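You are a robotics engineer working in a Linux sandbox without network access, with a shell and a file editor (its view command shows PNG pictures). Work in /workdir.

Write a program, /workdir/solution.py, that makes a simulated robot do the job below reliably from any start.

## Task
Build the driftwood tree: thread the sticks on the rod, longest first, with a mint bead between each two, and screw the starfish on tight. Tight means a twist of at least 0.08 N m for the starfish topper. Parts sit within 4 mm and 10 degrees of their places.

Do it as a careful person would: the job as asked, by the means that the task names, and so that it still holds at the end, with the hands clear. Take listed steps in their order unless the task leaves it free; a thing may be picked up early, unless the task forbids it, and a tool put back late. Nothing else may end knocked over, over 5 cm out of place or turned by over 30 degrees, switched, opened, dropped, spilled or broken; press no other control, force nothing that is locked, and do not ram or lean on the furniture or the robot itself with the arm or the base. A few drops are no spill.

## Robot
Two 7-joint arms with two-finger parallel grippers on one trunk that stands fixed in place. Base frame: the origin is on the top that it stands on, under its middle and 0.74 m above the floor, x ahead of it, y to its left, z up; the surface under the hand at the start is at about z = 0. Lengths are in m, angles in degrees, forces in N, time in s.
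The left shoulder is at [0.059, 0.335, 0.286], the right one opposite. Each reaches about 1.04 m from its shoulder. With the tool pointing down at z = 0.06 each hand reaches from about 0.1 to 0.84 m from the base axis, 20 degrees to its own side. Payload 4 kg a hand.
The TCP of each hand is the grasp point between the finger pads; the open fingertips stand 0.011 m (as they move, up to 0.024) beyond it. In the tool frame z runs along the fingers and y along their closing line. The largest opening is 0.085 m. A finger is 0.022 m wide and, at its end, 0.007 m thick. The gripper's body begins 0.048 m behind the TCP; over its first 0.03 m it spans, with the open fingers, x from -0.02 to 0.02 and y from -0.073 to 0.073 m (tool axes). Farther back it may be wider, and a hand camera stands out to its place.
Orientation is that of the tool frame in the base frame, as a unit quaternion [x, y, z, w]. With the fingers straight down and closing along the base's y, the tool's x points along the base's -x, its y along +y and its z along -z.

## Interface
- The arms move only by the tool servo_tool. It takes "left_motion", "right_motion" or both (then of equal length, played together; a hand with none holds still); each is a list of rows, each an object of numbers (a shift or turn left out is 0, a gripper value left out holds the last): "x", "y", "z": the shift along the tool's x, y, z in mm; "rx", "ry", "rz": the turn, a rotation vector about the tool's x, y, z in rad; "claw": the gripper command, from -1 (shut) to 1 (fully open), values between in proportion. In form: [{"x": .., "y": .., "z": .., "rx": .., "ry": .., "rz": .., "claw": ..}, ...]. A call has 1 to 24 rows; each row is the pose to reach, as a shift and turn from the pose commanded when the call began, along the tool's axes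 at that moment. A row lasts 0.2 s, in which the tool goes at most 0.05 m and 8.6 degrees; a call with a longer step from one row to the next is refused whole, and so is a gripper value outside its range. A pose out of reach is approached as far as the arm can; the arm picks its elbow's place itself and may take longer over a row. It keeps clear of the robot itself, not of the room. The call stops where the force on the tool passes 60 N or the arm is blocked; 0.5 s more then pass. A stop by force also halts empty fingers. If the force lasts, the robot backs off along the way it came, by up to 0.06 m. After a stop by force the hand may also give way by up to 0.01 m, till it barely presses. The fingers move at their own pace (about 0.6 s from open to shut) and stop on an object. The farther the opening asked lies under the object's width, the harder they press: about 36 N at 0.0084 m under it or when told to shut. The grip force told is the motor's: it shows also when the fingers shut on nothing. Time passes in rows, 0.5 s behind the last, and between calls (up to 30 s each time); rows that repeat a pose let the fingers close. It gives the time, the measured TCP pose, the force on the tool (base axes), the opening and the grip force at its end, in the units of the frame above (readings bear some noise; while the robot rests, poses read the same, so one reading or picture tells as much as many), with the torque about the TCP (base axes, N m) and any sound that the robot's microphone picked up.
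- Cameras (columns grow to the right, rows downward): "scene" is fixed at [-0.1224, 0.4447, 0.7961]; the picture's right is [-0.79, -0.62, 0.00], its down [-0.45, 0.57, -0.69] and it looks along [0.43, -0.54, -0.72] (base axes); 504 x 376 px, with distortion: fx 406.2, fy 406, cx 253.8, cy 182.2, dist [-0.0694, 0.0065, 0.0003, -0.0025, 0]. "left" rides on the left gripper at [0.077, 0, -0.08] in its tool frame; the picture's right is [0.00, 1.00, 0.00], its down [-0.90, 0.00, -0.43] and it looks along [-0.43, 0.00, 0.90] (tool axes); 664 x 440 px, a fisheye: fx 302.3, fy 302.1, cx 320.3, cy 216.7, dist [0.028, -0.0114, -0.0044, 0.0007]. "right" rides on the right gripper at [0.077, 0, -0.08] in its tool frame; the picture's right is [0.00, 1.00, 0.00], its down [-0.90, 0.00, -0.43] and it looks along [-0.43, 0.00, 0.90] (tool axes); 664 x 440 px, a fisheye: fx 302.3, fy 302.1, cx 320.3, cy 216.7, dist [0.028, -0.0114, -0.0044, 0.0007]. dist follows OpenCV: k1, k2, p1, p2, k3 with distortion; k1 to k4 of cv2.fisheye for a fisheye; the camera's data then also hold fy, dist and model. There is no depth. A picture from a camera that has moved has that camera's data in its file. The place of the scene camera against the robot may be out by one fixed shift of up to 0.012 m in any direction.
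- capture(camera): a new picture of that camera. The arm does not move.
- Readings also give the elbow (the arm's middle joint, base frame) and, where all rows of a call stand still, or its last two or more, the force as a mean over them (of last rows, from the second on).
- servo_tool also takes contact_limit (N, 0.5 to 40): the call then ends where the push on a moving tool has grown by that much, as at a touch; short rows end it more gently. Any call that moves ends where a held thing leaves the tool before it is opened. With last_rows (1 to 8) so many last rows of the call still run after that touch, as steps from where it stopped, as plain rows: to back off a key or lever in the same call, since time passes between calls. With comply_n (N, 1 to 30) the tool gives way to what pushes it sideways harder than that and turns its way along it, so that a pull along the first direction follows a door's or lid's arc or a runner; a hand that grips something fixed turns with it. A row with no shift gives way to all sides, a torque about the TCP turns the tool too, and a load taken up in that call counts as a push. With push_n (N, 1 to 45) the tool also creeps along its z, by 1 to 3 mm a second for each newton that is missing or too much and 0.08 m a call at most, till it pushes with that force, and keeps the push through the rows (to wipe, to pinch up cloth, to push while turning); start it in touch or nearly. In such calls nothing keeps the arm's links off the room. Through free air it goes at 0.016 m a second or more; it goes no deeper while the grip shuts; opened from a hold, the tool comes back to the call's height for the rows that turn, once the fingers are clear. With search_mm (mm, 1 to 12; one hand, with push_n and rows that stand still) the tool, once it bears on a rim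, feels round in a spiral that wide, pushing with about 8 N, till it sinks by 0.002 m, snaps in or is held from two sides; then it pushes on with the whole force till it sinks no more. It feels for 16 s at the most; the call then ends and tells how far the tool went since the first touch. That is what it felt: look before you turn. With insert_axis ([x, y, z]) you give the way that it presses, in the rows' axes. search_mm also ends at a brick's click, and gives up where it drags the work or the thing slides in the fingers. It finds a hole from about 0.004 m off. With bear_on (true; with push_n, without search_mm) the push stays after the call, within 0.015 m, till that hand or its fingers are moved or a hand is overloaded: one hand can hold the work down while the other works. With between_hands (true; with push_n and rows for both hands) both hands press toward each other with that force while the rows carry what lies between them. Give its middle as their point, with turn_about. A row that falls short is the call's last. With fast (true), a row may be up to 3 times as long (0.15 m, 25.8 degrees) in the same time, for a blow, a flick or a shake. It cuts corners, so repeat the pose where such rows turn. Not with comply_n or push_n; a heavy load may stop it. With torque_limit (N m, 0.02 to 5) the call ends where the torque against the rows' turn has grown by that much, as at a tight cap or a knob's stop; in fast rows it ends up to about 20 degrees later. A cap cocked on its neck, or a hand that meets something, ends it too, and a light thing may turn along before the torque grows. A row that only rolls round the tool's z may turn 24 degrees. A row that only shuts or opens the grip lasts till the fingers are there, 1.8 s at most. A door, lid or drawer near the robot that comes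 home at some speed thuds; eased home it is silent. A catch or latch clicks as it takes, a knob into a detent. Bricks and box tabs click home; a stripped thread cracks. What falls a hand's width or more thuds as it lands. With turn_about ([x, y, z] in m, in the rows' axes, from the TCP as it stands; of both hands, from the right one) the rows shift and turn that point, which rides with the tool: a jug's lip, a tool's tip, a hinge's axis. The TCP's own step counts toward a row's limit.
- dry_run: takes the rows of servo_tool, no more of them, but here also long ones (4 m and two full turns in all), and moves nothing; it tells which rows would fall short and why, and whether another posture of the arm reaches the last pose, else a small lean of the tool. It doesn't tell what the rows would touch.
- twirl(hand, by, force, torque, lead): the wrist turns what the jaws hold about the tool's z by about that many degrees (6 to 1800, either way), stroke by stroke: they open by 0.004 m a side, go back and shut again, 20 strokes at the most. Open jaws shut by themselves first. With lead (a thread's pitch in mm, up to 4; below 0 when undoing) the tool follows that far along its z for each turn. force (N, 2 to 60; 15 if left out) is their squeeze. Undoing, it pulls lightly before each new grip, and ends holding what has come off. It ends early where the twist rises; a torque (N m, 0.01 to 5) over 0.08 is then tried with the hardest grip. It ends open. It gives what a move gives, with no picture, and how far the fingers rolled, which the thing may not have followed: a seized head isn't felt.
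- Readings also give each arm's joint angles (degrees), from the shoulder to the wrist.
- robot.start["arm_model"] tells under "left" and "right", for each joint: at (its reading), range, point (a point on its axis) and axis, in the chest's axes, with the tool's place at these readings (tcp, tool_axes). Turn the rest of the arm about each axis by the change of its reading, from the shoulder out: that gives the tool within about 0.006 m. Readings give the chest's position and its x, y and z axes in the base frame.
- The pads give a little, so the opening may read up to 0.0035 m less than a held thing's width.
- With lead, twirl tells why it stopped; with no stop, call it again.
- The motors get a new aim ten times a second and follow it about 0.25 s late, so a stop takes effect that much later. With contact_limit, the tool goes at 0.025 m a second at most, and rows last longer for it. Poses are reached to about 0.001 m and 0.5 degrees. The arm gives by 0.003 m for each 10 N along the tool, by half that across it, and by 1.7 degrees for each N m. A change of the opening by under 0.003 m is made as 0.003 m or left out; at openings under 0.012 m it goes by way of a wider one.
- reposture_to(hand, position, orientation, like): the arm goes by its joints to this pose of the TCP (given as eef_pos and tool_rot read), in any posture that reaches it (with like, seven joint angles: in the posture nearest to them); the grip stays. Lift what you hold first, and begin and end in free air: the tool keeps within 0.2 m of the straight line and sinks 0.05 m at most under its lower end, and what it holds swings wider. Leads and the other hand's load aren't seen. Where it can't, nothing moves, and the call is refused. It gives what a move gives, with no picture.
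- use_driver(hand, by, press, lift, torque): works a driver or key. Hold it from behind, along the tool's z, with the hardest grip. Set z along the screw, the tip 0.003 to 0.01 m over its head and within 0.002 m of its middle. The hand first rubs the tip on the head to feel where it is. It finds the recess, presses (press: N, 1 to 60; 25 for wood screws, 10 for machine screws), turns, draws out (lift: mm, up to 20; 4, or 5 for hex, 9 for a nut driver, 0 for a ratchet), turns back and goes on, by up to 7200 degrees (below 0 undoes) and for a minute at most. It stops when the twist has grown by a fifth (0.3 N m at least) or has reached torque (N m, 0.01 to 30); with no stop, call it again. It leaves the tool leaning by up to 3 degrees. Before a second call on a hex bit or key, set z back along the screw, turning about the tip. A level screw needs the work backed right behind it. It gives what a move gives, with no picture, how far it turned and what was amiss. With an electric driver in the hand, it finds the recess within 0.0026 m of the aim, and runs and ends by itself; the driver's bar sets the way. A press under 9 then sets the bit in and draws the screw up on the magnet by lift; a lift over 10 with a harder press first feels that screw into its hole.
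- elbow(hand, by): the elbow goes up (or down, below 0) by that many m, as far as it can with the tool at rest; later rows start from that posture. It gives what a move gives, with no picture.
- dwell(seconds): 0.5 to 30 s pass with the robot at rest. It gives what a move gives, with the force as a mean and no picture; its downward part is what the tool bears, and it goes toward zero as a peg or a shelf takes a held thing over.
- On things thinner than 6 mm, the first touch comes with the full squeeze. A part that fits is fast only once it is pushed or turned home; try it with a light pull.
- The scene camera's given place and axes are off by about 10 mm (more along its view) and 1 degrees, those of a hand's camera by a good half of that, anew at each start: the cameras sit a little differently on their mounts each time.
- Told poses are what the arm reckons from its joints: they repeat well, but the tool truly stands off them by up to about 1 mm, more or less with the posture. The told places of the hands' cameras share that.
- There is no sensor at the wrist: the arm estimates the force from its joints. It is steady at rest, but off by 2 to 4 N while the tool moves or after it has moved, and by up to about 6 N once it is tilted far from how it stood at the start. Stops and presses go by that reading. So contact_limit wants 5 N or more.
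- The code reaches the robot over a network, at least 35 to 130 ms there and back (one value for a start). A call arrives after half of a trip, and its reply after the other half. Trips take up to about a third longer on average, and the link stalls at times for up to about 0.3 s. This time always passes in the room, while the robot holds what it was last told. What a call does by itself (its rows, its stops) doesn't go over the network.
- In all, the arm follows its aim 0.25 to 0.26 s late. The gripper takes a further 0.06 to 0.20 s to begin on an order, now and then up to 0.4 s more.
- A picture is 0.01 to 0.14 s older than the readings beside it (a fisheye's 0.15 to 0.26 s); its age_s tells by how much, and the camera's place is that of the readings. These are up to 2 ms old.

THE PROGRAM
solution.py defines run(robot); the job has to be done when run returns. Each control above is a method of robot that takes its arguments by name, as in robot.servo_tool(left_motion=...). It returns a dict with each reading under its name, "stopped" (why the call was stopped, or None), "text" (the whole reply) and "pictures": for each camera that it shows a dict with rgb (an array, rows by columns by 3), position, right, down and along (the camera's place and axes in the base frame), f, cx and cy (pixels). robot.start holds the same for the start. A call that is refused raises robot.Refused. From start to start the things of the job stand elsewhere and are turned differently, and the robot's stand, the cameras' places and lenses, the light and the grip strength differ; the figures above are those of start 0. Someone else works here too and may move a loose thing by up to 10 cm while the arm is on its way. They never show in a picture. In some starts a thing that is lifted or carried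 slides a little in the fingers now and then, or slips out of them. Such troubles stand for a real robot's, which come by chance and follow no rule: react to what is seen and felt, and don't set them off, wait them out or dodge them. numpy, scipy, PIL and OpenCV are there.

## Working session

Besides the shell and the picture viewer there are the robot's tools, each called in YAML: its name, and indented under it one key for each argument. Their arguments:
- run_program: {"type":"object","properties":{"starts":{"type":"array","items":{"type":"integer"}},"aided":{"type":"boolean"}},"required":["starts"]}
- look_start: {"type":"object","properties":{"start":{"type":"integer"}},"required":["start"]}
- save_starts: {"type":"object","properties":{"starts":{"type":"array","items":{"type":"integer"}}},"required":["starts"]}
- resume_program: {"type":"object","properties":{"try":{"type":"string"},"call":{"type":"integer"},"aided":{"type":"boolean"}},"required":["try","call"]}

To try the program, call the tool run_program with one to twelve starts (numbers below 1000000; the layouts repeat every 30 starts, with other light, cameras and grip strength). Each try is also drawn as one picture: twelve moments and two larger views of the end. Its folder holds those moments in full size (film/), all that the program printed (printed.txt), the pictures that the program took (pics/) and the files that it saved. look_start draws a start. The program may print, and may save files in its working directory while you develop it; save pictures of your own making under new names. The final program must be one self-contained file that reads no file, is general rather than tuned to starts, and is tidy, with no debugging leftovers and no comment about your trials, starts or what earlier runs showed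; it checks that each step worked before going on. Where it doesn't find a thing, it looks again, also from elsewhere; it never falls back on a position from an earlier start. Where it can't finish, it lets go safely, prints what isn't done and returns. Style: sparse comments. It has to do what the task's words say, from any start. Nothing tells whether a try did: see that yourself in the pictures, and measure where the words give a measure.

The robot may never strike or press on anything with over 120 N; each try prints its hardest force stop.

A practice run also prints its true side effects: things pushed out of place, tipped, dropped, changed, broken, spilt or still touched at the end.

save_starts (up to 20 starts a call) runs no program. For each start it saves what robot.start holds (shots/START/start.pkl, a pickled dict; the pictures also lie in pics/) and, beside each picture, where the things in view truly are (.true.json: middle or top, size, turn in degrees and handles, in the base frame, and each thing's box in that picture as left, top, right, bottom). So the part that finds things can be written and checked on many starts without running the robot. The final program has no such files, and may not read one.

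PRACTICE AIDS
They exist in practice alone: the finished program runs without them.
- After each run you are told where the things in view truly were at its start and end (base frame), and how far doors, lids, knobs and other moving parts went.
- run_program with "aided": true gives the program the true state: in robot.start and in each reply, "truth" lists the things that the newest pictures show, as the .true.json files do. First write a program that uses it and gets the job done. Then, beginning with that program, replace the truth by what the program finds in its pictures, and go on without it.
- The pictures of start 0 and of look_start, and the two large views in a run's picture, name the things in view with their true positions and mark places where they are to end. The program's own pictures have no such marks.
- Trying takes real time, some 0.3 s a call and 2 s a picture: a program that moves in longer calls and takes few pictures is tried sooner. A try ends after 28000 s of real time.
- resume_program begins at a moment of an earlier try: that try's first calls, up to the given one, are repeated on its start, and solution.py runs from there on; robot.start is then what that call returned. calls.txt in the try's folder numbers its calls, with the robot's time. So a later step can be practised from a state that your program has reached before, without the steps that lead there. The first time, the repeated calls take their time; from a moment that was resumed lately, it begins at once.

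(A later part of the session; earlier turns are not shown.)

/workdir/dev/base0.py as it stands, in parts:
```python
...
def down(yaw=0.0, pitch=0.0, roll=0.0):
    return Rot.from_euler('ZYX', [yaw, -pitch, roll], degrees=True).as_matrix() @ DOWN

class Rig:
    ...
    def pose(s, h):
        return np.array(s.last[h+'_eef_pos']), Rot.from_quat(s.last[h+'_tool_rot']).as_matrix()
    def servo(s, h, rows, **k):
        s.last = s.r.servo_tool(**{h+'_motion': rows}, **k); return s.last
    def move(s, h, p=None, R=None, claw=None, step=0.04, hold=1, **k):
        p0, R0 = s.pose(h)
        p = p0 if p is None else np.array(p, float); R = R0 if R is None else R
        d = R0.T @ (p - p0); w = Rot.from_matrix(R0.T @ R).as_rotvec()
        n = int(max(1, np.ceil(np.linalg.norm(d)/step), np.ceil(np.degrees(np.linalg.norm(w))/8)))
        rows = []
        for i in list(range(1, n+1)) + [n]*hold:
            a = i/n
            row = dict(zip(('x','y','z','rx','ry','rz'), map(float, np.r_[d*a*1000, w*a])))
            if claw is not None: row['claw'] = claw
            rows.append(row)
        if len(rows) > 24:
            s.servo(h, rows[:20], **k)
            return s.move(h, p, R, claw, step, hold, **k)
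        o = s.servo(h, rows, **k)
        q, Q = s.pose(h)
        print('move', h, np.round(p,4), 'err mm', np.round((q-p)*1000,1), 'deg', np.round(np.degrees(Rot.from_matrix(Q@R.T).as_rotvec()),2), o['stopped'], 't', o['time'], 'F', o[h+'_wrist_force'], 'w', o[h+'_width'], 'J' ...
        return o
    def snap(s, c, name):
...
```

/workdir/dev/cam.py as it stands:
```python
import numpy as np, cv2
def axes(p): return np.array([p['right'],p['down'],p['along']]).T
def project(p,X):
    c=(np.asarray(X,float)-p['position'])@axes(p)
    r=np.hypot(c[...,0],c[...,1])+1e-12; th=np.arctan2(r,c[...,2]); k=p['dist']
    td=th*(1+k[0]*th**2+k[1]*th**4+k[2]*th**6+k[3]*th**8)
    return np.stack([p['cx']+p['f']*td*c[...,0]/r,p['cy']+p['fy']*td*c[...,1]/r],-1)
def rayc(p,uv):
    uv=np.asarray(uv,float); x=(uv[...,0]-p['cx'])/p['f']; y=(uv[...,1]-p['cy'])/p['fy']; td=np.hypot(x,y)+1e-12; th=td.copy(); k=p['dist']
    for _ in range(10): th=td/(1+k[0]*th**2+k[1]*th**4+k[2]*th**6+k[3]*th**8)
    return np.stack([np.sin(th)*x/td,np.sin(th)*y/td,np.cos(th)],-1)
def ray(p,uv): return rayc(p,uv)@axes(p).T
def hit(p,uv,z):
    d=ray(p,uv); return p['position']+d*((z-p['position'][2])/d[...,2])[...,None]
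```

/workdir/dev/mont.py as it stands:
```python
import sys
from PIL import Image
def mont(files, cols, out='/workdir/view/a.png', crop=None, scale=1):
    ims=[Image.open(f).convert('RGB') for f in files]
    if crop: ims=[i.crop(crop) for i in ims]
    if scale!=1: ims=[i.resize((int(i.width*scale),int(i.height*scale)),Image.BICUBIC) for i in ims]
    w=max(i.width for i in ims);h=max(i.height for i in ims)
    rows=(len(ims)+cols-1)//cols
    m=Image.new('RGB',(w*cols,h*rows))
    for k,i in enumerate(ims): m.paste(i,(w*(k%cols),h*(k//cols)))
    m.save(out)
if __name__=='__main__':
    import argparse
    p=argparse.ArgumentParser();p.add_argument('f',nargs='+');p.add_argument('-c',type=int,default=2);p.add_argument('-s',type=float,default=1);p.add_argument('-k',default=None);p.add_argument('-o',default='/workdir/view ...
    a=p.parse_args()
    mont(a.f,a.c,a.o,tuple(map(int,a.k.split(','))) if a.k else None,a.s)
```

resume_program:
  try: "007_start5"
  call: 17
  aided: true

```text
start 5: the program ran to its end; ended at 170 s after 85 calls; force stops 0; side effects: none; picture: runs/008_start5/film.png
truly, at the start (base frame, m): driftwood stick middle [0.243, 0.245, 0.019], turned -88.0 degrees; mint barrel bead middle [0.308, -0.155, 0.02], turned -90.0 degrees; driftwood stick middle [0.187, -0.185, 0.019], turned -92.0 degrees; mint barrel bead middle [0.308, -0.21, 0.02], turned -90.0 degrees; driftwood stick middle [0.359, 0.235, 0.019], turned -93.0 degrees; mint barrel bead middle [0.308, -0.265, 0.02], turned -90.0 degrees; driftwood stick middle [0.183, 0.23, 0.019], turned -87.0 degrees; mint barrel bead middle [0.363, -0.18, 0.02], turned -90.0 degrees; driftwood stick middle [0.248, -0.205, 0.019], turned -86.0 degrees; mint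 barrel bead middle [0.363, -0.24, 0.02], turned -90.0 degrees; driftwood stick middle [0.301, 0.18, 0.019], turned -93.0 degrees; starfish topper middle [0.319, -0.062, 0.044], turned 3.0 degrees; driftwood tree leaflet middle [0.522, 0.022, 0.133], turned -88.0 degrees; slate tree foot middle [0.268, 0.03, 0.115], turned -90.0 degrees; driftwood project board middle [0.268, 0.03, 0.011], turned -90.0 degrees
truly, at the end (base frame, m): driftwood stick middle [0.243, 0.245, 0.019], turned -88.0 degrees; mint barrel bead middle [0.308, -0.155, 0.02], turned -90.0 degrees; driftwood stick middle [0.187, -0.185, 0.019], turned -92.0 degrees; mint barrel bead middle [0.308, -0.21, 0.02], turned -90.0 degrees; driftwood stick middle [0.359, 0.235, 0.019], turned -93.0 degrees; mint barrel bead middle [0.308, -0.265, 0.02], turned -90.0 degrees; driftwood stick middle [0.183, 0.23, 0.019], turned -87.0 degrees; mint barrel bead middle [0.363, -0.18, 0.02], turned -90.0 degrees; driftwood stick middle [0.248, -0.205, 0.019], turned -86.0 degrees; mint barrel bead middle [0.363, -0.24, 0.02], turned -90.0 degrees; driftwood stick middle [0.301, 0.18, 0.019], turned -93.0 degrees; starfish topper middle [0.268, 0.03, 0.243], turned -30.0 degrees; slate tree foot middle [0.268, 0.03, 0.115], turned -90.0 degrees; driftwood project board middle [0.268, 0.03, 0.011], turned -90.0 degrees; driftwood tree leaflet middle [0.522, 0.022, 0.133], turned -88.0 degrees
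0 [0.1, -0.2, -0.1, -0.01, 0.04, -0.1] [0.2682, 0.0298, 0.2447] [1.6, 0.0, 4.1] 0.016 -82.7
   TRUE [([0.268, 0.03, 0.247], 152.0, 0, [0.215, 0.279]), ([0.268, 0.03, 0.115], -90.0, 0, [0.012, 0.218])]
   open/back/shut -0.1 -0.22 -0.23
1 [-0.09, -0.06, -0.07, -0.1, -0.17, 0.08] [0.268, 0.0295, 0.2422] [0.5, 0.3, 2.0] 0.016 -104.6
   TRUE [([0.268, 0.03, 0.246], -27.0, 0, [0.214, 0.278]), ([0.268, 0.03, 0.115], -90.0, 0, [0.012, 0.218])]
   open/back/shut 0.16 -0.18 -0.02
2 [-0.1, -0.11, -0.02, -0.22, -0.11, 0.04] [0.2683, 0.0296, 0.2402] [0.4, -0.4, 5.2] 0.016 -105.1
   TRUE [([0.268, 0.03, 0.246], 154.0, 0, [0.214, 0.278]), ([0.268, 0.03, 0.115], -90.0, 0, [0.012, 0.218])]
   open/back/shut 0.02 0.02 -0.14
3 [-0.12, -0.27, -0.1, -0.07, 0.01, -0.18] [0.2681, 0.0295, 0.2387] [2.1, 0.7, 3.2] 0.016 -108.2
   TRUE [([0.268, 0.03, 0.245], -24.0, 0, [0.213, 0.277]), ([0.268, 0.03, 0.115], -90.0, 0, [0.012, 0.218])]
   open/back/shut -0.19 -0.19 -0.14
4 [-0.16, -0.03, -0.03, -0.01, 0.0, 0.04] [0.2682, 0.0295, 0.2358] [0.5, -1.0, 1.7] 0.0155 -108.2
   TRUE [([0.268, 0.03, 0.245], 159.0, 0, [0.213, 0.277]), ([0.268, 0.03, 0.115], -90.0, 0, [0.012, 0.218])]
   open/back/shut -0.25 -0.12 -0.21
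5 [-0.18, -0.18, 0.07, -0.05, -0.12, -0.17] [0.2683, 0.0291, 0.2335] [1.0, 2.1, 2.1] 0.0155 -107.9
   TRUE [([0.268, 0.03, 0.244], -16.0, 0, [0.212, 0.276]), ([0.268, 0.03, 0.115], -90.0, 0, [0.012, 0.218])]
   open/back/shut -0.1 -0.03 -0.11
6 [0.08, 0.01, 0.01, -0.12, -0.13, -0.09] [0.268, 0.0295, 0.2316] [1.8, -1.2, 2.4] 0.0155 -106.6
   TRUE [([0.268, 0.03, 0.244], 168.0, 0, [0.212, 0.276]), ([0.268, 0.03, 0.115], -90.0, 0, [0.012, 0.218])]
   open/back/shut -0.29 -0.2 -0.2
7 [-0.11, -0.14, -0.14, -0.14, -0.22, 0.01] [0.2682, 0.0295, 0.2292] [1.9, 0.3, 2.7] 0.0155 -109.7
   TRUE [([0.268, 0.03, 0.243], -12.0, 0, [0.211, 0.275]), ([0.268, 0.03, 0.115], -90.0, 0, [0.012, 0.218])]
   open/back/shut -0.02 -0.15 -0.19
0 ['stopped in row 3 (right hand): the torque grew by the amount asked; the commanded pose is now the measured one']
8 [0.25] [0.2675, 0.03, 0.2277] [0.1, 0.4, -0.1] 0.0155 18.4
   TRUE [([0.268, 0.03, 0.243], -30.0, 0, [0.211, 0.275]), ([0.268, 0.03, 0.115], -90.0, 0, [0.012, 0.218])]
[0.38, -0.11, 0.19]
[0.34, -0.05, -0.07]
   TRUE [([0.268, 0.03, 0.243], -30.0, 0, [0.211, 0.275]), ([0.268, 0.03, 0.115], -90.0, 0, [0.012, 0.218])]
```

```bash
cd /workdir/dev; sed -n 12,18p ../runs/007_start5/calls.txt; cat > ex6.py <<'EOF'
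def extra(o): return [l[:70] for l in o['text'].split('\n') if not l.startswith(('left','right_','chest','right joints','time'))]
def star(g,name):
    o=g.snap('left',name); print('   TRUE',[(t['centre'],t['yaw'],t['tilt']) for t in o['truth'] if 'star' in t['name'] or 'foot' in t['name']])
def tq(g,n=10):
    v=[g.r.dwell(seconds=0.5)['right_torque'][2] for _ in range(n)]
    return round(np.mean(v),3),round(np.std(v),3)
def run(robot):
    np.set_printoptions(suppress=True)
    g = Rig(robot)
    g.move('right',[0.268,0.03,0.26],down(10))
    for lim in (0.05,0.1,0.15,0.2):
        for st in (3,12):
            r=[]
            for k in range(3):
                o=g.servo('right',[dict(rz=np.radians(st*i)) for i in range(1,13)],torque_limit=lim); r.append(o['stopped'][11:17] if o['stopped'] else None)
                p,R=g.pose('right'); w=Rot.from_matrix(R.T@down(10)).as_rotvec()[2]
                g.servo('right',[dict(rz=w*i/8) for i in range(1,9)])
            print(lim,st,r)
    g.move('right',[0.268,0.03,0.253],down(10))
    g.move('right',[0.268,0.03,0.243],down(10),step=0.0008,contact_limit=5); star(g,'on')
    print(tq(g))
    for k in range(12):
        o=g.servo('right',[dict(rz=np.radians(7.5*i),z=0.5*i/24) for i in range(1,25)],torque_limit=0.25)
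        print(k,extra(o),o['right_eef_pos'],o['right_wrist_force'],o['right_width'],o['right_joint angles'][6]); star(g,'t%d'%k)
        if o['stopped']: break
        o=g.servo('right',[dict(claw=0.9)]*2)
        o=g.servo('right',[dict(rz=-np.radians(20*i)) for i in range(1,10)])
        o=g.servo('right',[dict(claw=-1)]*2)
    print(tq(g))
    for k in range(8):
        o=g.servo('right',[dict(rz=np.radians(1*i)) for i in range(1,4)]); print(extra(o),tq(g,6),o['right_width']); star(g,'x')
    o=g.servo('right',[dict(claw=0.9)]*2); print(tq(g)); star(g,'end')
EOF
cat base0.py kin0.py ex6.py > ../solution.py
```

```text
12 25.8 s servo_tool
13 26.7 s servo_tool
14 26.8 s capture
15 26.9 s capture
16 44.3 s servo_tool
17 44.4 s capture
18 46.0 s servo_tool
```

resume_program:
  try: "007_start5"
  call: 15
  aided: true

```text
start 5: the program ran to its end; ended at 283 s after 165 calls; force stops 0; side effects: none; picture: runs/009_start5/film.png
truly, at the start (base frame, m): driftwood stick middle [0.243, 0.245, 0.019], turned -88.0 degrees; mint barrel bead middle [0.308, -0.155, 0.02], turned -90.0 degrees; driftwood stick middle [0.187, -0.185, 0.019], turned -92.0 degrees; mint barrel bead middle [0.308, -0.21, 0.02], turned -90.0 degrees; driftwood stick middle [0.359, 0.235, 0.019], turned -93.0 degrees; mint barrel bead middle [0.308, -0.265, 0.02], turned -90.0 degrees; driftwood stick middle [0.183, 0.23, 0.019], turned -87.0 degrees; mint barrel bead middle [0.363, -0.18, 0.02], turned -90.0 degrees; driftwood stick middle [0.248, -0.205, 0.019], turned -86.0 degrees; mint barrel bead middle [0.363, -0.24, 0.02], turned -90.0 degrees; driftwood stick middle [0.301, 0.18, 0.019], turned -93.0 degrees; starfish topper middle [0.319, -0.062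, 0.044], turned 3.0 degrees; driftwood tree leaflet middle [0.522, 0.022, 0.133], turned -88.0 degrees; slate tree foot middle [0.268, 0.03, 0.115], turned -90.0 degrees; driftwood project board middle [0.268, 0.03, 0.011], turned -90.0 degrees
truly, at the end (base frame, m): driftwood stick middle [0.243, 0.245, 0.019], turned -88.0 degrees; mint barrel bead middle [0.308, -0.155, 0.02], turned -90.0 degrees; driftwood stick middle [0.187, -0.185, 0.019], turned -92.0 degrees; mint barrel bead middle [0.308, -0.21, 0.02], turned -90.0 degrees; driftwood stick middle [0.359, 0.235, 0.019], turned -93.0 degrees; mint barrel bead middle [0.308, -0.265, 0.02], turned -90.0 degrees; driftwood stick middle [0.183, 0.23, 0.019], turned -87.0 degrees; mint barrel bead middle [0.363, -0.18, 0.02], turned -90.0 degrees; driftwood stick middle [0.248, -0.205, 0.019], turned -86.0 degrees; mint barrel bead middle [0.363, -0.24, 0.02], turned -90.0 degrees; driftwood stick middle [0.301, 0.18, 0.019], turned -93.0 degrees; starfish topper middle [0.268, 0.03, 0.246], turned 159.0 degrees; slate tree foot middle [0.268, 0.03, 0.115], turned -90.0 degrees; driftwood project board middle [0.268, 0.03, 0.011], turned -90.0 degrees; driftwood tree leaflet middle [0.522, 0.022, 0.133], turned -88.0 degrees
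 'row 3 ', 'row 11']
0.15 12 [None, 'row 7 ', 'row 3 ']
0.2 3 ['row 4 ', None, None]
0.2 12 [None, 'row 2 ', None]
move right [0.268 0.03  0.253] err mm [0.6 0.1 0.4] deg [ 0.24 -0.09 -0.13] None t 142.2 F [0.0, 0.4, 0.1] w 0.016 J [14.2, 54.1, -97.6, 94.2, 53.7, 93.5, 77.9] []
move right [0.268 0.03  0.243] err mm [ 0.  -0.1  3. ] deg [ 0.11  0.01 -0.02] stopped in row 11 (right hand): the force on the tool changed by as much as was asked; the commanded pose now lies on the row's line, as far along as the tool got t 145.0 F [-1.8, -1.5, -0.4] w 0.016 J [14.2, 54.5, -97.1, 95.1, 54.0, 92.7, 77.4] []
   TRUE [([0.268, 0.03, 0.247], 11.0, 0), ([0.268, 0.03, 0.115], -90.0, 0)]
(np.float64(-0.082), np.float64(0.009))
0 [] [0.2685, 0.0301, 0.2457] [-0.3, 0.4, 0.6] 0.016 -71.2
   TRUE [([0.268, 0.03, 0.247], -169.0, 0), ([0.268, 0.03, 0.115], -90.0, 0)]
1 [] [0.2681, 0.03, 0.2452] [-0.9, 0.6, 0.5] 0.016 -72.4
   TRUE [([0.268, 0.03, 0.246], 11.0, 0), ([0.268, 0.03, 0.115], -90.0, 0)]
2 [] [0.2683, 0.0299, 0.2448] [1.2, 0.3, 0.3] 0.016 -73.9
   TRUE [([0.268, 0.03, 0.246], -169.0, 0), ([0.268, 0.03, 0.115], -90.0, 0)]
3 ['stopped in row 3 (right hand): the torque grew by the amount asked; th'] [0.2678, 0.0298, 0.2449] [-0.3, 1.0, 0.2] 0.016 68.5
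   TRUE [([0.268, 0.03, 0.246], -177.0, 0), ([0.268, 0.03, 0.115], -90.0, 0)]
(np.float64(-0.166), np.float64(0.008))
[] (np.float64(-0.202), np.float64(0.007)) 0.016
   TRUE [([0.268, 0.03, 0.246], -180.0, 0), ([0.268, 0.03, 0.115], -90.0, 0)]
[] (np.float64(-0.148), np.float64(0.004)) 0.016
   TRUE [([0.268, 0.03, 0.246], 177.0, 0), ([0.268, 0.03, 0.115], -90.0, 0)]
[] (np.float64(-0.042), np.float64(0.007)) 0.016
   TRUE [([0.268, 0.03, 0.246], 174.0, 0), ([0.268, 0.03, 0.115], -90.0, 0)]
[] (np.float64(-0.103), np.float64(0.009)) 0.016
   TRUE [([0.268, 0.03, 0.246], 171.0, 0), ([0.268, 0.03, 0.115], -90.0, 0)]
[] (np.float64(-0.087), np.float64(0.007)) 0.016
   TRUE [([0.268, 0.03, 0.246], 168.0, 0), ([0.268, 0.03, 0.115], -90.0, 0)]
[] (np.float64(-0.065), np.float64(0.005)) 0.016
   TRUE [([0.268, 0.03, 0.246], 165.0, 0), ([0.268, 0.03, 0.115], -90.0, 0)]
[] (np.float64(-0.045), np.float64(0.005)) 0.016
   TRUE [([0.268, 0.03, 0.246], 162.0, 0), ([0.268, 0.03, 0.115], -90.0, 0)]
[] (np.float64(0.007), np.float64(0.011)) 0.016
   TRUE [([0.268, 0.03, 0.246], 159.0, 0), ([0.268, 0.03, 0.115], -90.0, 0)]
(np.float64(0.003), np.float64(0.01))
   TRUE [([0.268, 0.03, 0.246], 159.0, 0), ([0.268, 0.03, 0.115], -90.0, 0)]
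```

```bash
cd /workdir/dev; head -9 ../runs/009_start5/printed.txt | cut -c1-80; tail -2 ../runs/009_start5/calls.txt; cat > ex7.py <<'EOF'
def extra(o): return [l[:70] for l in o['text'].split('\n') if not l.startswith(('left','right_','chest','right joints','time'))]
def star(g,name):
    o=g.snap('left',name); print('   TRUE',[(t['centre'][2],t['yaw'],t['tilt']) for t in o['truth'] if 'star' in t['name'] or 'foot' in t['name']])
def tq(g,n=2):
    v=[g.r.dwell(seconds=0.5)['right_torque'][2] for _ in range(n)]
    return round(float(np.mean(v)),3)
def run(robot):
    np.set_printoptions(suppress=True)
    g = Rig(robot)
    o=g.servo('right',[dict(claw=-1)]*2)
    for k in range(16):
        o=g.servo('right',[dict(rz=np.radians(7.5*i),z=0.5*i/24) for i in range(1,25)],torque_limit=0.33)
        print(k,extra(o),o['right_eef_pos'][2],o['right_joint angles'][6])
        a=tq(g); g.servo('right',[dict(claw=0.9)]*2); b=tq(g); print('  twist',round(a-b,3))
        if a-b>0.08: break
        if g.last['right_joint angles'][6]<-10: o=g.servo('right',[dict(rz=-np.radians(20*i)) for i in range(1,10)])
        o=g.servo('right',[dict(claw=-1)]*2)
    star(g,'x')
    o=g.servo('right',[dict(claw=-1)]*2)
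    for k in range(14):
        o=g.servo('right',[dict(rz=np.radians((0.4 if k<6 else 1.5)*i)) for i in range(1,4)]); print(extra(o),tq(g),o['right_width'],end=''); star(g,'x')
    o=g.servo('right',[dict(claw=0.9)]*2); print(tq(g)); star(g,'end')
EOF
cat base0.py kin0.py ex7.py > ../solution.py
```

```text
move right [0.268 0.03  0.26 ] err mm [-0.1  1.3 -0.7] deg [-0.46 -0.04 -0.13] N
0.05 3 ['row 5 ', 'row 3 ', 'row 6 ']
0.05 12 ['row 7 ', 'row 5 ', None]
0.1 3 [None, 'row 3 ', 'row 3 ']
0.1 12 [None, None, None]
0.15 3 [None, 'row 3 ', 'row 11']
0.15 12 [None, 'row 7 ', 'row 3 ']
0.2 3 ['row 4 ', None, None]
0.2 12 [None, 'row 2 ', None]
179 283.1 s dwell
180 283.1 s capture
```

resume_program:
  try: "009_start5"
  call: 179
  aided: true

```text
start 5: the program ran to its end; ended at 430 s after 108 calls; force stops 0; side effects: none; picture: runs/010_start5/film.png
truly, at the start (base frame, m): driftwood stick middle [0.243, 0.245, 0.019], turned -88.0 degrees; mint barrel bead middle [0.308, -0.155, 0.02], turned -90.0 degrees; driftwood stick middle [0.187, -0.185, 0.019], turned -92.0 degrees; mint barrel bead middle [0.308, -0.21, 0.02], turned -90.0 degrees; driftwood stick middle [0.359, 0.235, 0.019], turned -93.0 degrees; mint barrel bead middle [0.308, -0.265, 0.02], turned -90.0 degrees; driftwood stick middle [0.183, 0.23, 0.019], turned -87.0 degrees; mint barrel bead middle [0.363, -0.18, 0.02], turned -90.0 degrees; driftwood stick middle [0.248, -0.205, 0.019], turned -86.0 degrees; mint barrel bead middle [0.363, -0.24, 0.02], turned -90.0 degrees; driftwood stick middle [0.301, 0.18, 0.019], turned -93.0 degrees; starfish topper middle [0.319, -0.062, 0.044], turned 3.0 degrees; driftwood tree leaflet middle [0.522, 0.022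, 0.133], turned -88.0 degrees; slate tree foot middle [0.268, 0.03, 0.115], turned -90.0 degrees; driftwood project board middle [0.268, 0.03, 0.011], turned -90.0 degrees
truly, at the end (base frame, m): driftwood stick middle [0.243, 0.245, 0.019], turned -88.0 degrees; mint barrel bead middle [0.308, -0.155, 0.02], turned -90.0 degrees; driftwood stick middle [0.187, -0.185, 0.019], turned -92.0 degrees; mint barrel bead middle [0.308, -0.21, 0.02], turned -90.0 degrees; driftwood stick middle [0.359, 0.235, 0.019], turned -93.0 degrees; mint barrel bead middle [0.308, -0.265, 0.02], turned -90.0 degrees; driftwood stick middle [0.183, 0.23, 0.019], turned -87.0 degrees; mint barrel bead middle [0.363, -0.18, 0.02], turned -90.0 degrees; driftwood stick middle [0.248, -0.205, 0.019], turned -86.0 degrees; mint barrel bead middle [0.363, -0.24, 0.02], turned -90.0 degrees; driftwood stick middle [0.301, 0.18, 0.019], turned -93.0 degrees; starfish topper middle [0.268, 0.03, 0.243], turned 10.0 degrees; slate tree foot middle [0.268, 0.03, 0.115], turned -91.0 degrees; driftwood project board middle [0.268, 0.03, 0.011], turned -90.0 degrees; driftwood tree leaflet middle [0.522, 0.022, 0.133], turned -88.0 degrees
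0 [] 0.2441 -100.7
  twist -0.02
1 [] 0.2438 -102.1
  twist -0.03
2 [] 0.2435 -103.5
  twist -0.03
3 [] 0.2425 -105.0
  twist -0.025
4 ['stopped in row 10 (right hand): the torque grew by the amount asked; t'] 0.2428 -9.6
  twist -0.005
5 ['stopped in row 16 (right hand): the torque grew by the amount asked; t'] 0.2425 -94.0
  twist 0.39
   TRUE [(0.243, 10.0, 0), (0.115, -91.0, 0)]
[] 0.46 0.0164   TRUE [(0.243, 10.0, 0), (0.115, -91.0, 0)]
[] 0.67 0.0168   TRUE [(0.243, 10.0, 0), (0.115, -91.0, 0)]
[] 0.705 0.0172   TRUE [(0.243, 10.0, 0), (0.115, -91.0, 0)]
[] 0.71 0.0176   TRUE [(0.243, 10.0, 0), (0.115, -91.0, 0)]
[] 0.68 0.0183   TRUE [(0.243, 10.0, 0), (0.115, -91.0, 0)]
[] 0.64 0.0192   TRUE [(0.243, 10.0, 0), (0.115, -91.0, 0)]
[] 0.7 0.0211   TRUE [(0.243, 10.0, 0), (0.115, -91.0, 0)]
[] 0.875 0.0237   TRUE [(0.243, 10.0, 0), (0.115, -91.0, 0)]
[] 0.92 0.0256   TRUE [(0.243, 10.0, 0), (0.115, -91.0, 0)]
[] 1.195 0.028   TRUE [(0.243, 10.0, 0), (0.115, -91.0, 0)]
[] 1.39 0.0308   TRUE [(0.243, 10.0, 0), (0.115, -91.0, 0)]
[] 1.53 0.034   TRUE [(0.243, 10.0, 0), (0.115, -91.0, 0)]
[] 2.015 0.0368   TRUE [(0.243, 10.0, 0), (0.115, -91.0, 0)]
[] 2.38 0.04   TRUE [(0.243, 10.0, 0), (0.115, -91.0, 0)]
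0.0
   TRUE [(0.243, 10.0, 0), (0.115, -91.0, 0)]
```

```bash
cd /workdir; python3 - <<'EOF'
import sys; sys.path.insert(0,'dev')
from cam import *; import pickle, json
np.set_printoptions(suppress=True,precision=2)
from scipy.spatial.transform import Rotation as Rot
for r in ['004','006']:
  L=pickle.load(open(f'runs/{r}_start5/log.pkl','rb'))
  for l in L:
    c=l['cam']
    if c!='right': continue
    p=l['pictures'][c]; R=Rot.from_quat(l[c+'_tool_rot']).as_matrix(); t=np.array(l[c+'_eef_pos'])
    print(l['name'],R.T@(p['position']-t)*1000, Rot.from_matrix(R.T@axes(p)).as_euler('xyz',degrees=True))
EOF
cd dev; cat > ex8.py <<'EOF'
def run(robot):
    np.set_printoptions(suppress=True)
    g = Rig(robot)
    g.move('right',[0.33,-0.15,0.3],down(-100))
    g.move('right',[0.33,-0.15,0.3],down(-200,30))
    print(g.last['right_elbow'])
    o=g.last=robot.elbow(hand='right',by=0.2); print(o['right_elbow'],o['right_eef_pos'],o['time'],o['stopped'],o['right_joint angles'])
    rng=np.random.default_rng(0)
    for k in range(5):
        t=np.array([0.33,-0.15,0.26])+rng.uniform(-.04,.04,3); E=[]
        for i in range(4):
            p,R=g.pose('right'); d=R.T@(t-p)*1000; n=3 if i==0 else 1
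            g.servo('right',[dict(zip('xyz',d*(j+1)/n)) for j in range(n)]); E.append(np.round((g.pose('right')[0]-t)*1000,1))
        print(*E); E=[]
        for i in range(5):
            p,R=g.pose('right'); d=R.T@np.array([0,0,-2.])
            g.servo('right',[dict(zip('xyz',d))]); E.append(np.round((g.pose('right')[0]-t)*1000,1))
        print('   down',*E, g.last['time'])
EOF
cat base0.py kin0.py ex8.py > ../solution.py
```

```text
overR [ 76.64   0.45 -79.85] [-25.36   0.02  89.96]
leaf1 [ 77.05   0.59 -79.63] [-25.4    0.07  90.07]
leaf2 [ 77.36   0.59 -79.47] [-25.47   0.02  90.06]
leaf3 [ 77.27   0.54 -79.75] [-25.47  -0.05  90.04]
leaf4 [ 77.26   0.23 -79.44] [-25.46   0.02  89.98]
beads [ 76.97   0.55 -79.62] [-25.35   0.02  90.02]
beads2 [ 77.22   0.25 -79.59] [-25.49  -0.    89.93]
stick [ 76.44   0.2  -79.48] [-25.6    0.05  89.99]
star [ 76.81  -0.24 -79.33] [-25.56   0.12  89.99]
rod [ 76.59   0.2  -79.51] [-25.55   0.08  90.12]
rod2 [ 76.47   0.2  -79.72] [-25.48   0.03  89.95]
rod3 [ 76.83  -0.27 -79.17] [-25.59   0.11  90.  ]
shut [ 76.26   0.09 -79.62] [-25.43   0.    90.05]
side [ 76.87   0.14 -79.29] [-25.55   0.03  89.99]
front [ 76.77   0.1  -79.38] [-25.48   0.09  90.04]
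frontopen [ 76.77   0.1  -79.38] [-25.48   0.09  90.04]
rod28 [ 76.92  -0.08 -79.66] [-25.48   0.03  90.1 ]
star28 [ 76.42  -0.01 -79.14] [-25.48   0.11  89.98]
bead25 [ 76.61  -0.18 -79.24] [-25.57   0.09  90.03]
bead25b [ 76.54   0.04 -79.51] [-25.53   0.05  90.03]
bead25c [ 76.5    0.13 -79.49] [-25.52   0.03  90.02]
held [ 76.78  -0.47 -79.49] [-25.56   0.05  90.07]
held2 [ 76.3    0.1  -79.29] [-25.57  -0.03  90.06]
in [ 76.63  -0.01 -79.44] [-25.59   0.06  90.03]
dropped [ 76.63  -0.01 -79.44] [-25.59   0.06  90.04]
```

run_program:
  starts: [5]
  aided: true

```text
start 5: the program ran to its end; ended at 46 s after 48 calls; force stops 0; side effects: none; picture: runs/011_start5/film.png
truly, at the start (base frame, m): driftwood stick middle [0.243, 0.245, 0.019], turned -88.0 degrees; mint barrel bead middle [0.308, -0.155, 0.02], turned -90.0 degrees; driftwood stick middle [0.187, -0.185, 0.019], turned -92.0 degrees; mint barrel bead middle [0.308, -0.21, 0.02], turned -90.0 degrees; driftwood stick middle [0.359, 0.235, 0.019], turned -93.0 degrees; mint barrel bead middle [0.308, -0.265, 0.02], turned -90.0 degrees; driftwood stick middle [0.183, 0.23, 0.019], turned -87.0 degrees; mint barrel bead middle [0.363, -0.18, 0.02], turned -90.0 degrees; driftwood stick middle [0.248, -0.205, 0.019], turned -86.0 degrees; mint barrel bead middle [0.363, -0.24, 0.02], turned -90.0 degrees; driftwood stick middle [0.301, 0.18, 0.019], turned -93.0 degrees; starfish topper middle [0.319, -0.062, 0.044], turned 3.0 degrees; driftwood tree leaflet middle [0.522, 0.022, 0.133], turned -88.0 degrees; slate tree foot middle [0.268, 0.03, 0.115], turned -90.0 degrees; driftwood project board middle [0.268, 0.03, 0.011], turned -90.0 degrees
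truly, at the end (base frame, m): driftwood stick middle [0.243, 0.245, 0.019], turned -88.0 degrees; mint barrel bead middle [0.308, -0.155, 0.02], turned -90.0 degrees; driftwood stick middle [0.187, -0.185, 0.019], turned -92.0 degrees; mint barrel bead middle [0.308, -0.21, 0.02], turned -90.0 degrees; driftwood stick middle [0.359, 0.235, 0.019], turned -93.0 degrees; mint barrel bead middle [0.308, -0.265, 0.02], turned -90.0 degrees; driftwood stick middle [0.183, 0.23, 0.019], turned -87.0 degrees; mint barrel bead middle [0.363, -0.18, 0.02], turned -90.0 degrees; driftwood stick middle [0.248, -0.205, 0.019], turned -86.0 degrees; mint barrel bead middle [0.363, -0.24, 0.02], turned -90.0 degrees; driftwood stick middle [0.301, 0.18, 0.019], turned -93.0 degrees; starfish topper middle [0.319, -0.062, 0.044], turned 3.0 degrees; driftwood tree leaflet middle [0.522, 0.022, 0.133], turned -88.0 degrees; slate tree foot middle [0.268, 0.03, 0.115], turned -90.0 degrees; driftwood project board middle [0.268, 0.03, 0.011], turned -90.0 degrees
move right [ 0.33 -0.15  0.3 ] err mm [-0.3 -0.4 -0.5] deg [-0.15  0.18  0.02] None t 3.4 F [1.5, 0.3, 1.4] w 0.0853 J [0.9, 5.4, -35.4, 103.4, 3.3, 72.4, 42.8] []
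move right [ 0.33 -0.15  0.3 ] err mm [0.6 0.  0.5] deg [ 0.41 -0.05 -0.26] None t 6.8 F [0.1, 0.0, 0.8] w 0.0853 J [5.0, 20.7, -16.2, 91.2, -14.0, 91.8, -39.0] []
[0.207, -0.3229, 0.68]
[0.207, -0.3229, 0.68] [0.3306, -0.1499, 0.3004] 7.8 None [5.0, 20.7, -16.3, 91.2, -13.9, 91.8, -39.0]
[-0.4 -0.1 -0.5] [-0.2 -0.1  0.4] [-0.2 -0.1  0.4] [ 0.2 -0.2 -0.3]
   down [ 0.  -0.3 -2.3] [ 0.1 -0.3 -4. ] [ 0.4 -0.1 -6.1] [ 0.4  0.  -8.3] [  0.3   0.  -10.4] 15.5
[-0.7  0.5  0.2] [ 0.9  0.1 -0. ] [-0.2 -0.9  0.2] [-0.3  0.3 -0. ]
   down [-0.3  0.2 -2.2] [-0.3  0.4 -4.4] [-0.3  0.1 -6.3] [-0.5  0.2 -8.3] [ -0.4   0.1 -10.4] 23.1
[0.8 0.3 0.4] [-0.3  0.3  0.4] [-0.2 -0.8 -0.7] [-0.2  0.3  0.3]
   down [ 0.8  0.1 -1.7] [ 0.7  0.1 -3.8] [ 0.9  0.  -6.1] [ 0.8  0.  -7. ] [ 0.6  0.  -9.3] 30.6
[-0.3  0.4 -0.7] [-0.3  0.2  0.1] [ 0.6 -0.1  0.1] [-0.3  0.3 -0.3]
   down [-0.2  0.4 -1.5] [-0.2  0.3 -3.7] [-0.1  0.3 -5.5] [-0.2  0.4 -7.7] [-0.1  0.2 -9.9] 38.1
[ 0.2 -0.8  0.3] [0.5 0.4 0. ] [-0.8  0.4 -0.3] [ 0.4 -0.7 -0.1]
   down [ 0.5 -0.7 -1.6] [ 0.2 -0.5 -3.8] [ 0.3 -0.6 -5.9] [ 0.3 -0.6 -8. ] [ 0.5 -0.5 -9.8] 45.6
```

```bash
cd /workdir/dev; cat > ex9.py <<'EOF'
def camto(c,R): return np.array(c)-R@np.array([0.077,0,-0.08])
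def run(robot):
    np.set_printoptions(suppress=True)
    g = Rig(robot)
    T=robot.start['truth']
    bx,by,_=[t for t in T if 'foot' in t['name']][0]['centre']
    for h,s in (('left',1),('right',-1)):
        p,_=g.pose(h)
        g.move(h,[min(p[0],0.42),p[1],0.36],down(25*s))
        g.move(h,[0.33,0.22*s,0.36],down(90*s,-25))
    g.snap('left','overL'); g.snap('right','overR')
    g.move('right',[0.33,-0.33,0.36],down(-90))
    for h,s in (('left',1),('right',-1)):
        for yaw,lean,back,z in [(60,0,0,0.36),(90,31,0.04,0.32),(90,0,0.06,0.34),(150,-25,0,0.37),(200,0,0,0.34),(240,31,0.04,0.32),(240,31,0.11,0.30),(270,0,0,0.34),(270,0,0,0.45),(270,15,0.04,0.33)]:
            R=down(yaw*s,lean); a=np.radians(yaw*s)
            g.move(h,camto([bx-back*np.cos(a),by-back*np.sin(a),z],R),R); g.snap(h,'rod')
        g.move(h,[bx+0.06,by+0.2*s,0.30],down(240*s,0))
        for yaw,lean,back,z in [(240,31,0.04,0.14),(240,0,0,0.18),(150,0,0,0.2),(90,0,0,0.18),(90,0,0.003,0.18),(90,0,0,0.183),(90,0,0,0.18)]:
            R=down(yaw*s,lean); a=np.radians(yaw*s)
            g.move(h,camto([bx+0.04-back*np.cos(a),by+0.2*s-back*np.sin(a),z],R),R); g.snap(h,'parts')
        g.move(h,[bx+0.06,by+0.25*s,0.30],down(90*s,0))
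        g.move(h,[0.33,0.45 if s>0 else -0.33,0.36],down(90*s))
EOF
cat base0.py kin0.py ex9.py | sed "s/^        print('move'/        if o['stopped'] or np.abs(q-p).max()>0.003: print('move'/" > ../solution.py
```

```text
(no output)
```

run_program:
  starts: [20]
  aided: true

```text
start 20: the program ran to its end; ended at 85 s after 81 calls; force stops 0; side effects: none; picture: runs/012_start20/film.png
truly, at the start (base frame, m): driftwood stick middle [0.293, 0.245, 0.019], turned -88.0 degrees; mint barrel bead middle [0.358, -0.155, 0.02], turned -90.0 degrees; driftwood stick middle [0.237, -0.185, 0.019], turned -92.0 degrees; mint barrel bead middle [0.358, -0.21, 0.02], turned -90.0 degrees; driftwood stick middle [0.409, 0.235, 0.019], turned -93.0 degrees; mint barrel bead middle [0.358, -0.265, 0.02], turned -90.0 degrees; driftwood stick middle [0.216, 0.22, 0.019], turned 61.0 degrees; mint barrel bead middle [0.413, -0.18, 0.02], turned -90.0 degrees; driftwood stick middle [0.298, -0.205, 0.019], turned -86.0 degrees; mint barrel bead middle [0.413, -0.24, 0.02], turned -90.0 degrees; driftwood stick middle [0.348, 0.165, 0.019], turned 110.0 degrees; starfish topper middle [0.48, -0.122, 0.025], turned 79.0 degrees; driftwood tree leaflet middle [0.583, 0.026, 0.133], turned -90.0 degrees; slate tree foot middle [0.318, 0.03, 0.115], turned -90.0 degrees; driftwood project board middle [0.318, 0.03, 0.011], turned -90.0 degrees
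truly, at the end (base frame, m): driftwood stick middle [0.293, 0.245, 0.019], turned -88.0 degrees; mint barrel bead middle [0.358, -0.155, 0.02], turned -90.0 degrees; driftwood stick middle [0.237, -0.185, 0.019], turned -92.0 degrees; mint barrel bead middle [0.358, -0.21, 0.02], turned -90.0 degrees; driftwood stick middle [0.409, 0.235, 0.019], turned -93.0 degrees; mint barrel bead middle [0.358, -0.265, 0.02], turned -90.0 degrees; driftwood stick middle [0.216, 0.22, 0.019], turned 61.0 degrees; mint barrel bead middle [0.413, -0.18, 0.02], turned -90.0 degrees; driftwood stick middle [0.298, -0.205, 0.019], turned -86.0 degrees; mint barrel bead middle [0.413, -0.24, 0.02], turned -90.0 degrees; driftwood stick middle [0.348, 0.165, 0.019], turned 110.0 degrees; starfish topper middle [0.48, -0.122, 0.025], turned 79.0 degrees
```

```bash
cd /workdir; python3 dev/mont.py $(find runs/012_start20 -name 'my_0[01]*' -o -name 'my_2[0248]*' -o -name 'my_29*' -o -name 'my_30*' -o -name 'my_13*'| sort) -c 3 -s 0.9
```

```text
(no output)
```

View /workdir/view/a.png

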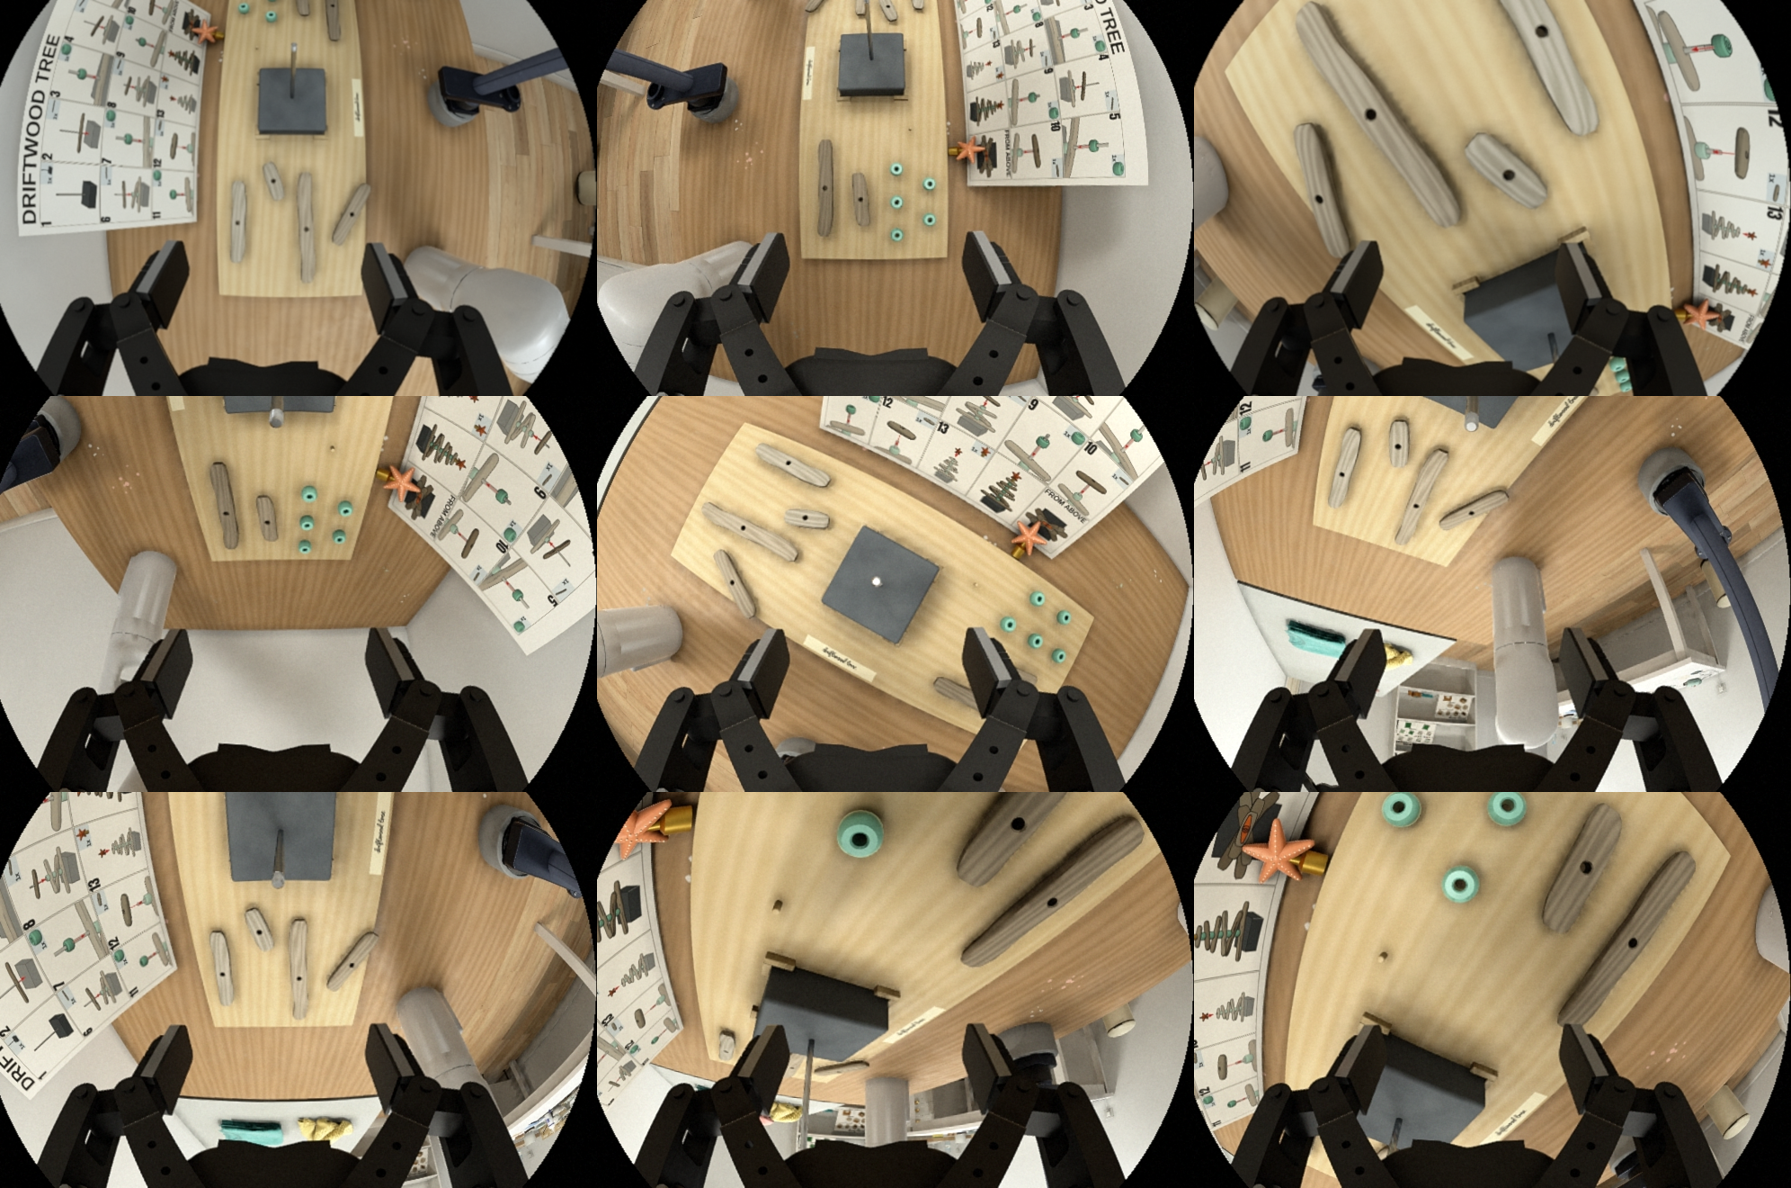

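```bash
cd /workdir; cat > dev/ba.py <<'EOF'
import sys; sys.path.insert(0,'dev')
from cam import *; import pickle, json
from scipy.optimize import least_squares
from scipy.spatial.transform import Rotation as Rot
np.set_printoptions(suppress=True,precision=2,linewidth=160)
L=pickle.load(open(sys.argv[1]+'/log.pkl','rb'))
T={tuple(t['centre']):t for l in L for t in l['truth'] if 'stick' in t['name'] or 'bead' in t['name']}
P0=np.array([[k[0],k[1],t['foot_top_z'][1]] for k,t in T.items()]); isb=np.array(['bead' in t['name'] for t in T.values()])
def hole(p,X,rad=0.014):
    s=0.00025; n=int((rad+0.008)/s); a=np.arange(-n,n+1)*s
    G=X+np.stack([*np.meshgrid(a,a),np.zeros((len(a),)*2)],-1)
    uv=project(p,G).astype(np.float32)
    if uv[...,0].min()<30 or uv[...,0].max()>620 or uv[...,1].min()<0 or uv[n,n,1]>245: return None
    g=cv2.remap(p['rgb'][...,1].astype(np.float32),uv[...,0],uv[...,1],cv2.INTER_CUBIC)
    k=np.hypot(*np.mgrid[-26:27,-26:27])*s
    t=np.clip((k-0.004)/0.0006,-1,1); m=(k<0.006)&(k>0.002); t=(t-t[m].mean())*m; t/=np.abs(t).sum()
    r=cv2.filter2D(g,-1,t)[27:-27,27:-27]
    i,j=np.unravel_index(r.argmax(),r.shape)
    if r[i,j]<15 or min(i,j)<1 or max(i,j)>r.shape[0]-2: return None
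    di=(r[i-1,j]-r[i+1,j])/(2*(r[i-1,j]+r[i+1,j]-2*r[i,j])); dj=(r[i,j-1]-r[i,j+1])/(2*(r[i,j-1]+r[i,j+1]-2*r[i,j]))
    return project(p,G[i+27,j+27]+[dj*s,di*s,0])
M0=Rot.from_euler('xyz',[-25.5,0,90],degrees=True).as_matrix()
for h in ('left','right'):
    V=[l for l in L if l['cam']==h]; obs=[]
    for vi,l in enumerate(V):
        p=l['pictures'][h]
        for k,X in enumerate(P0):
            d=X-p['position']
            if -d[2]/np.linalg.norm(d)<0.7: continue
            u=hole(p,X)
            if u is not None: obs.append((vi,k,u))
    vi=np.array([o[0] for o in obs]); ki=np.array([o[1] for o in obs]); U=np.array([o[2] for o in obs])
    p0=dict(V[0]['pictures'][h]); p0.update(position=np.zeros(3),right=[1,0,0],down=[0,1,0],along=[0,0,1])
    for mode in ('cam','tool'):
        if mode=='cam': C=np.array([l['pictures'][h]['position'] for l in V]); A=np.array([axes(l['pictures'][h]) for l in V])
        else:
            R=Rot.from_quat([l[h+'_tool_rot'] for l in V]).as_matrix(); C=np.array([l[h+'_eef_pos'] for l in V])+R@[0.077,0,-0.08]; A=R@M0
        def res(x):
            P=P0+x[6:].reshape(-1,3)/1000
            c=np.einsum('nij,ni->nj',A[vi],P[ki]-C[vi])-x[:3]/1000
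            c=c@Rot.from_rotvec(np.radians(x[3:6])).as_matrix()
            return np.r_[(project(p0,c)-U).ravel(),x[6:]*0.01]
        s=least_squares(res,np.zeros(6+P0.size),loss='soft_l1',f_scale=0.3)
        r=s.fun[:2*len(U)].reshape(-1,2)
        print(h,mode,len(U),'median px',np.median(np.linalg.norm(r,axis=1)),s.x[:6])
        print(' per view',*[np.median(r[vi==v],0) for v in range(len(V)) if (vi==v).any()])
        if mode=='cam': print(np.c_[P0*1000,isb,s.x[6:].reshape(-1,3),np.bincount(ki,minlength=len(P0))])
EOF
python3 dev/ba.py runs/012_start20
```

```text
left cam 62 median px 0.33972796778943404 [ 7.08  0.39 -9.27 -0.23 -0.14 -0.15]
 per view [0.51 0.01] [-0.08 -0.54] [-0.68  0.23] [-0.09 -0.03] [-0.01  0.17] [-0.19  0.1 ] [ 0.73 -0.43] [ 0.67 -0.03] [ 0.05 -0.17] [ 0.04 -0.19] [-0.41  0.08] [0.25 0.48] [-0.66 -0.66] [ 0.18 -0.08] [0.2  0.25] [-0.16 -0.05]
[[ 293.    245.     25.      0.     -0.11   -0.4    -0.88   10.  ]
 [ 358.   -155.     28.      1.      0.28   -1.55   -1.05    7.  ]
 [ 237.   -185.     25.      0.      0.69   -2.2    -1.33    5.  ]
 [ 358.   -210.     28.      1.      0.42   -0.83   -0.02    5.  ]
 [ 409.    235.     25.      0.     -0.8    -0.45   -1.27    6.  ]
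 [ 358.   -265.     28.      1.      1.77  -10.59  -11.04    2.  ]
 [ 216.    220.     25.      0.     -0.37   -0.62   -0.74    9.  ]
 [ 413.   -180.     28.      1.      0.31   -0.72   -0.37    5.  ]
 [ 298.   -205.     25.      0.      0.17   -1.56   -0.82    5.  ]
 [ 413.   -240.     28.      1.      3.48   -9.08  -10.57    2.  ]
 [ 348.    165.     25.      0.      0.55   -0.49   -0.39    6.  ]]
left tool 62 median px 0.4398277545615086 [ 7.22  0.   -8.79 -0.24 -0.14 -0.19]
 per view [0.6  0.41] [-0.18 -0.29] [-0.75 -0.15] [-0.03 -0.07] [-0.11  0.14] [-0.18  0.43] [ 0.53 -0.27] [0.72 0.04] [ 0.27 -0.4 ] [ 0.05 -0.05] [-0.3   0.02] [0.32 0.33] [-0.44 -0.3 ] [ 0.04 -0.19] [0.34 0.05] [-0.11  0.15]
right cam 66 median px 0.43146234575836684 [  3.48   5.45 -10.8   -0.54   0.72   0.61]
 per view [0.15 0.22] [ 0.74 -0.08] [-0.22  0.1 ] [-0.57 -0.19] [0.03 0.01] [ 0.13 -0.07] [-0.1 -0.2] [0.27 0.88] [-0.52 -0.41] [ 0.11 -0.  ] [ 0.14 -0.03] [-0.35 -0.  ] [-0.07 -0.21] [0.27 0.49] [-1.8   0.34] [ 0.36 -0.34]
[[ 293.    245.     25.      0.     -1.15    5.97   -8.57    5.  ]
 [ 358.   -155.     28.      1.     -0.1    -0.01   -0.81    9.  ]
 [ 237.   -185.     25.      0.      0.29   -0.07    0.36    7.  ]
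 [ 358.   -210.     28.      1.     -0.26   -0.78   -1.27    7.  ]
 [ 409.    235.     25.      0.      0.67    5.22   -8.08    5.  ]
 [ 358.   -265.     28.      1.     -0.13   -0.86    0.43    1.  ]
 [ 216.    220.     25.      0.     -3.4     5.48   -8.77    5.  ]
 [ 413.   -180.     28.      1.      0.4    -0.32   -0.45    6.  ]
 [ 298.   -205.     25.      0.     -0.54   -0.42   -0.37    9.  ]
 [ 413.   -240.     28.      1.      1.88   -3.23   -5.89    5.  ]
 [ 348.    165.     25.      0.     -0.11    1.     -3.06    7.  ]]
right tool 66 median px 0.43562215507575397 [  3.6    5.57 -10.99  -0.54   0.7    0.59]
 per view [-0.07  0.16] [ 0.7  -0.08] [-0.03  0.09] [-0.32 -0.35] [0.16 0.2 ] [-0.06 -0.18] [ 0.12 -0.04] [0.26 0.87] [-0.56 -0.4 ] [0.15 0.14] [0.2  0.01] [-0.27 -0.05] [-0.15  0.01] [0.58 0.2 ] [-2.04  0.3 ] [ 0.25 -0.54]
```

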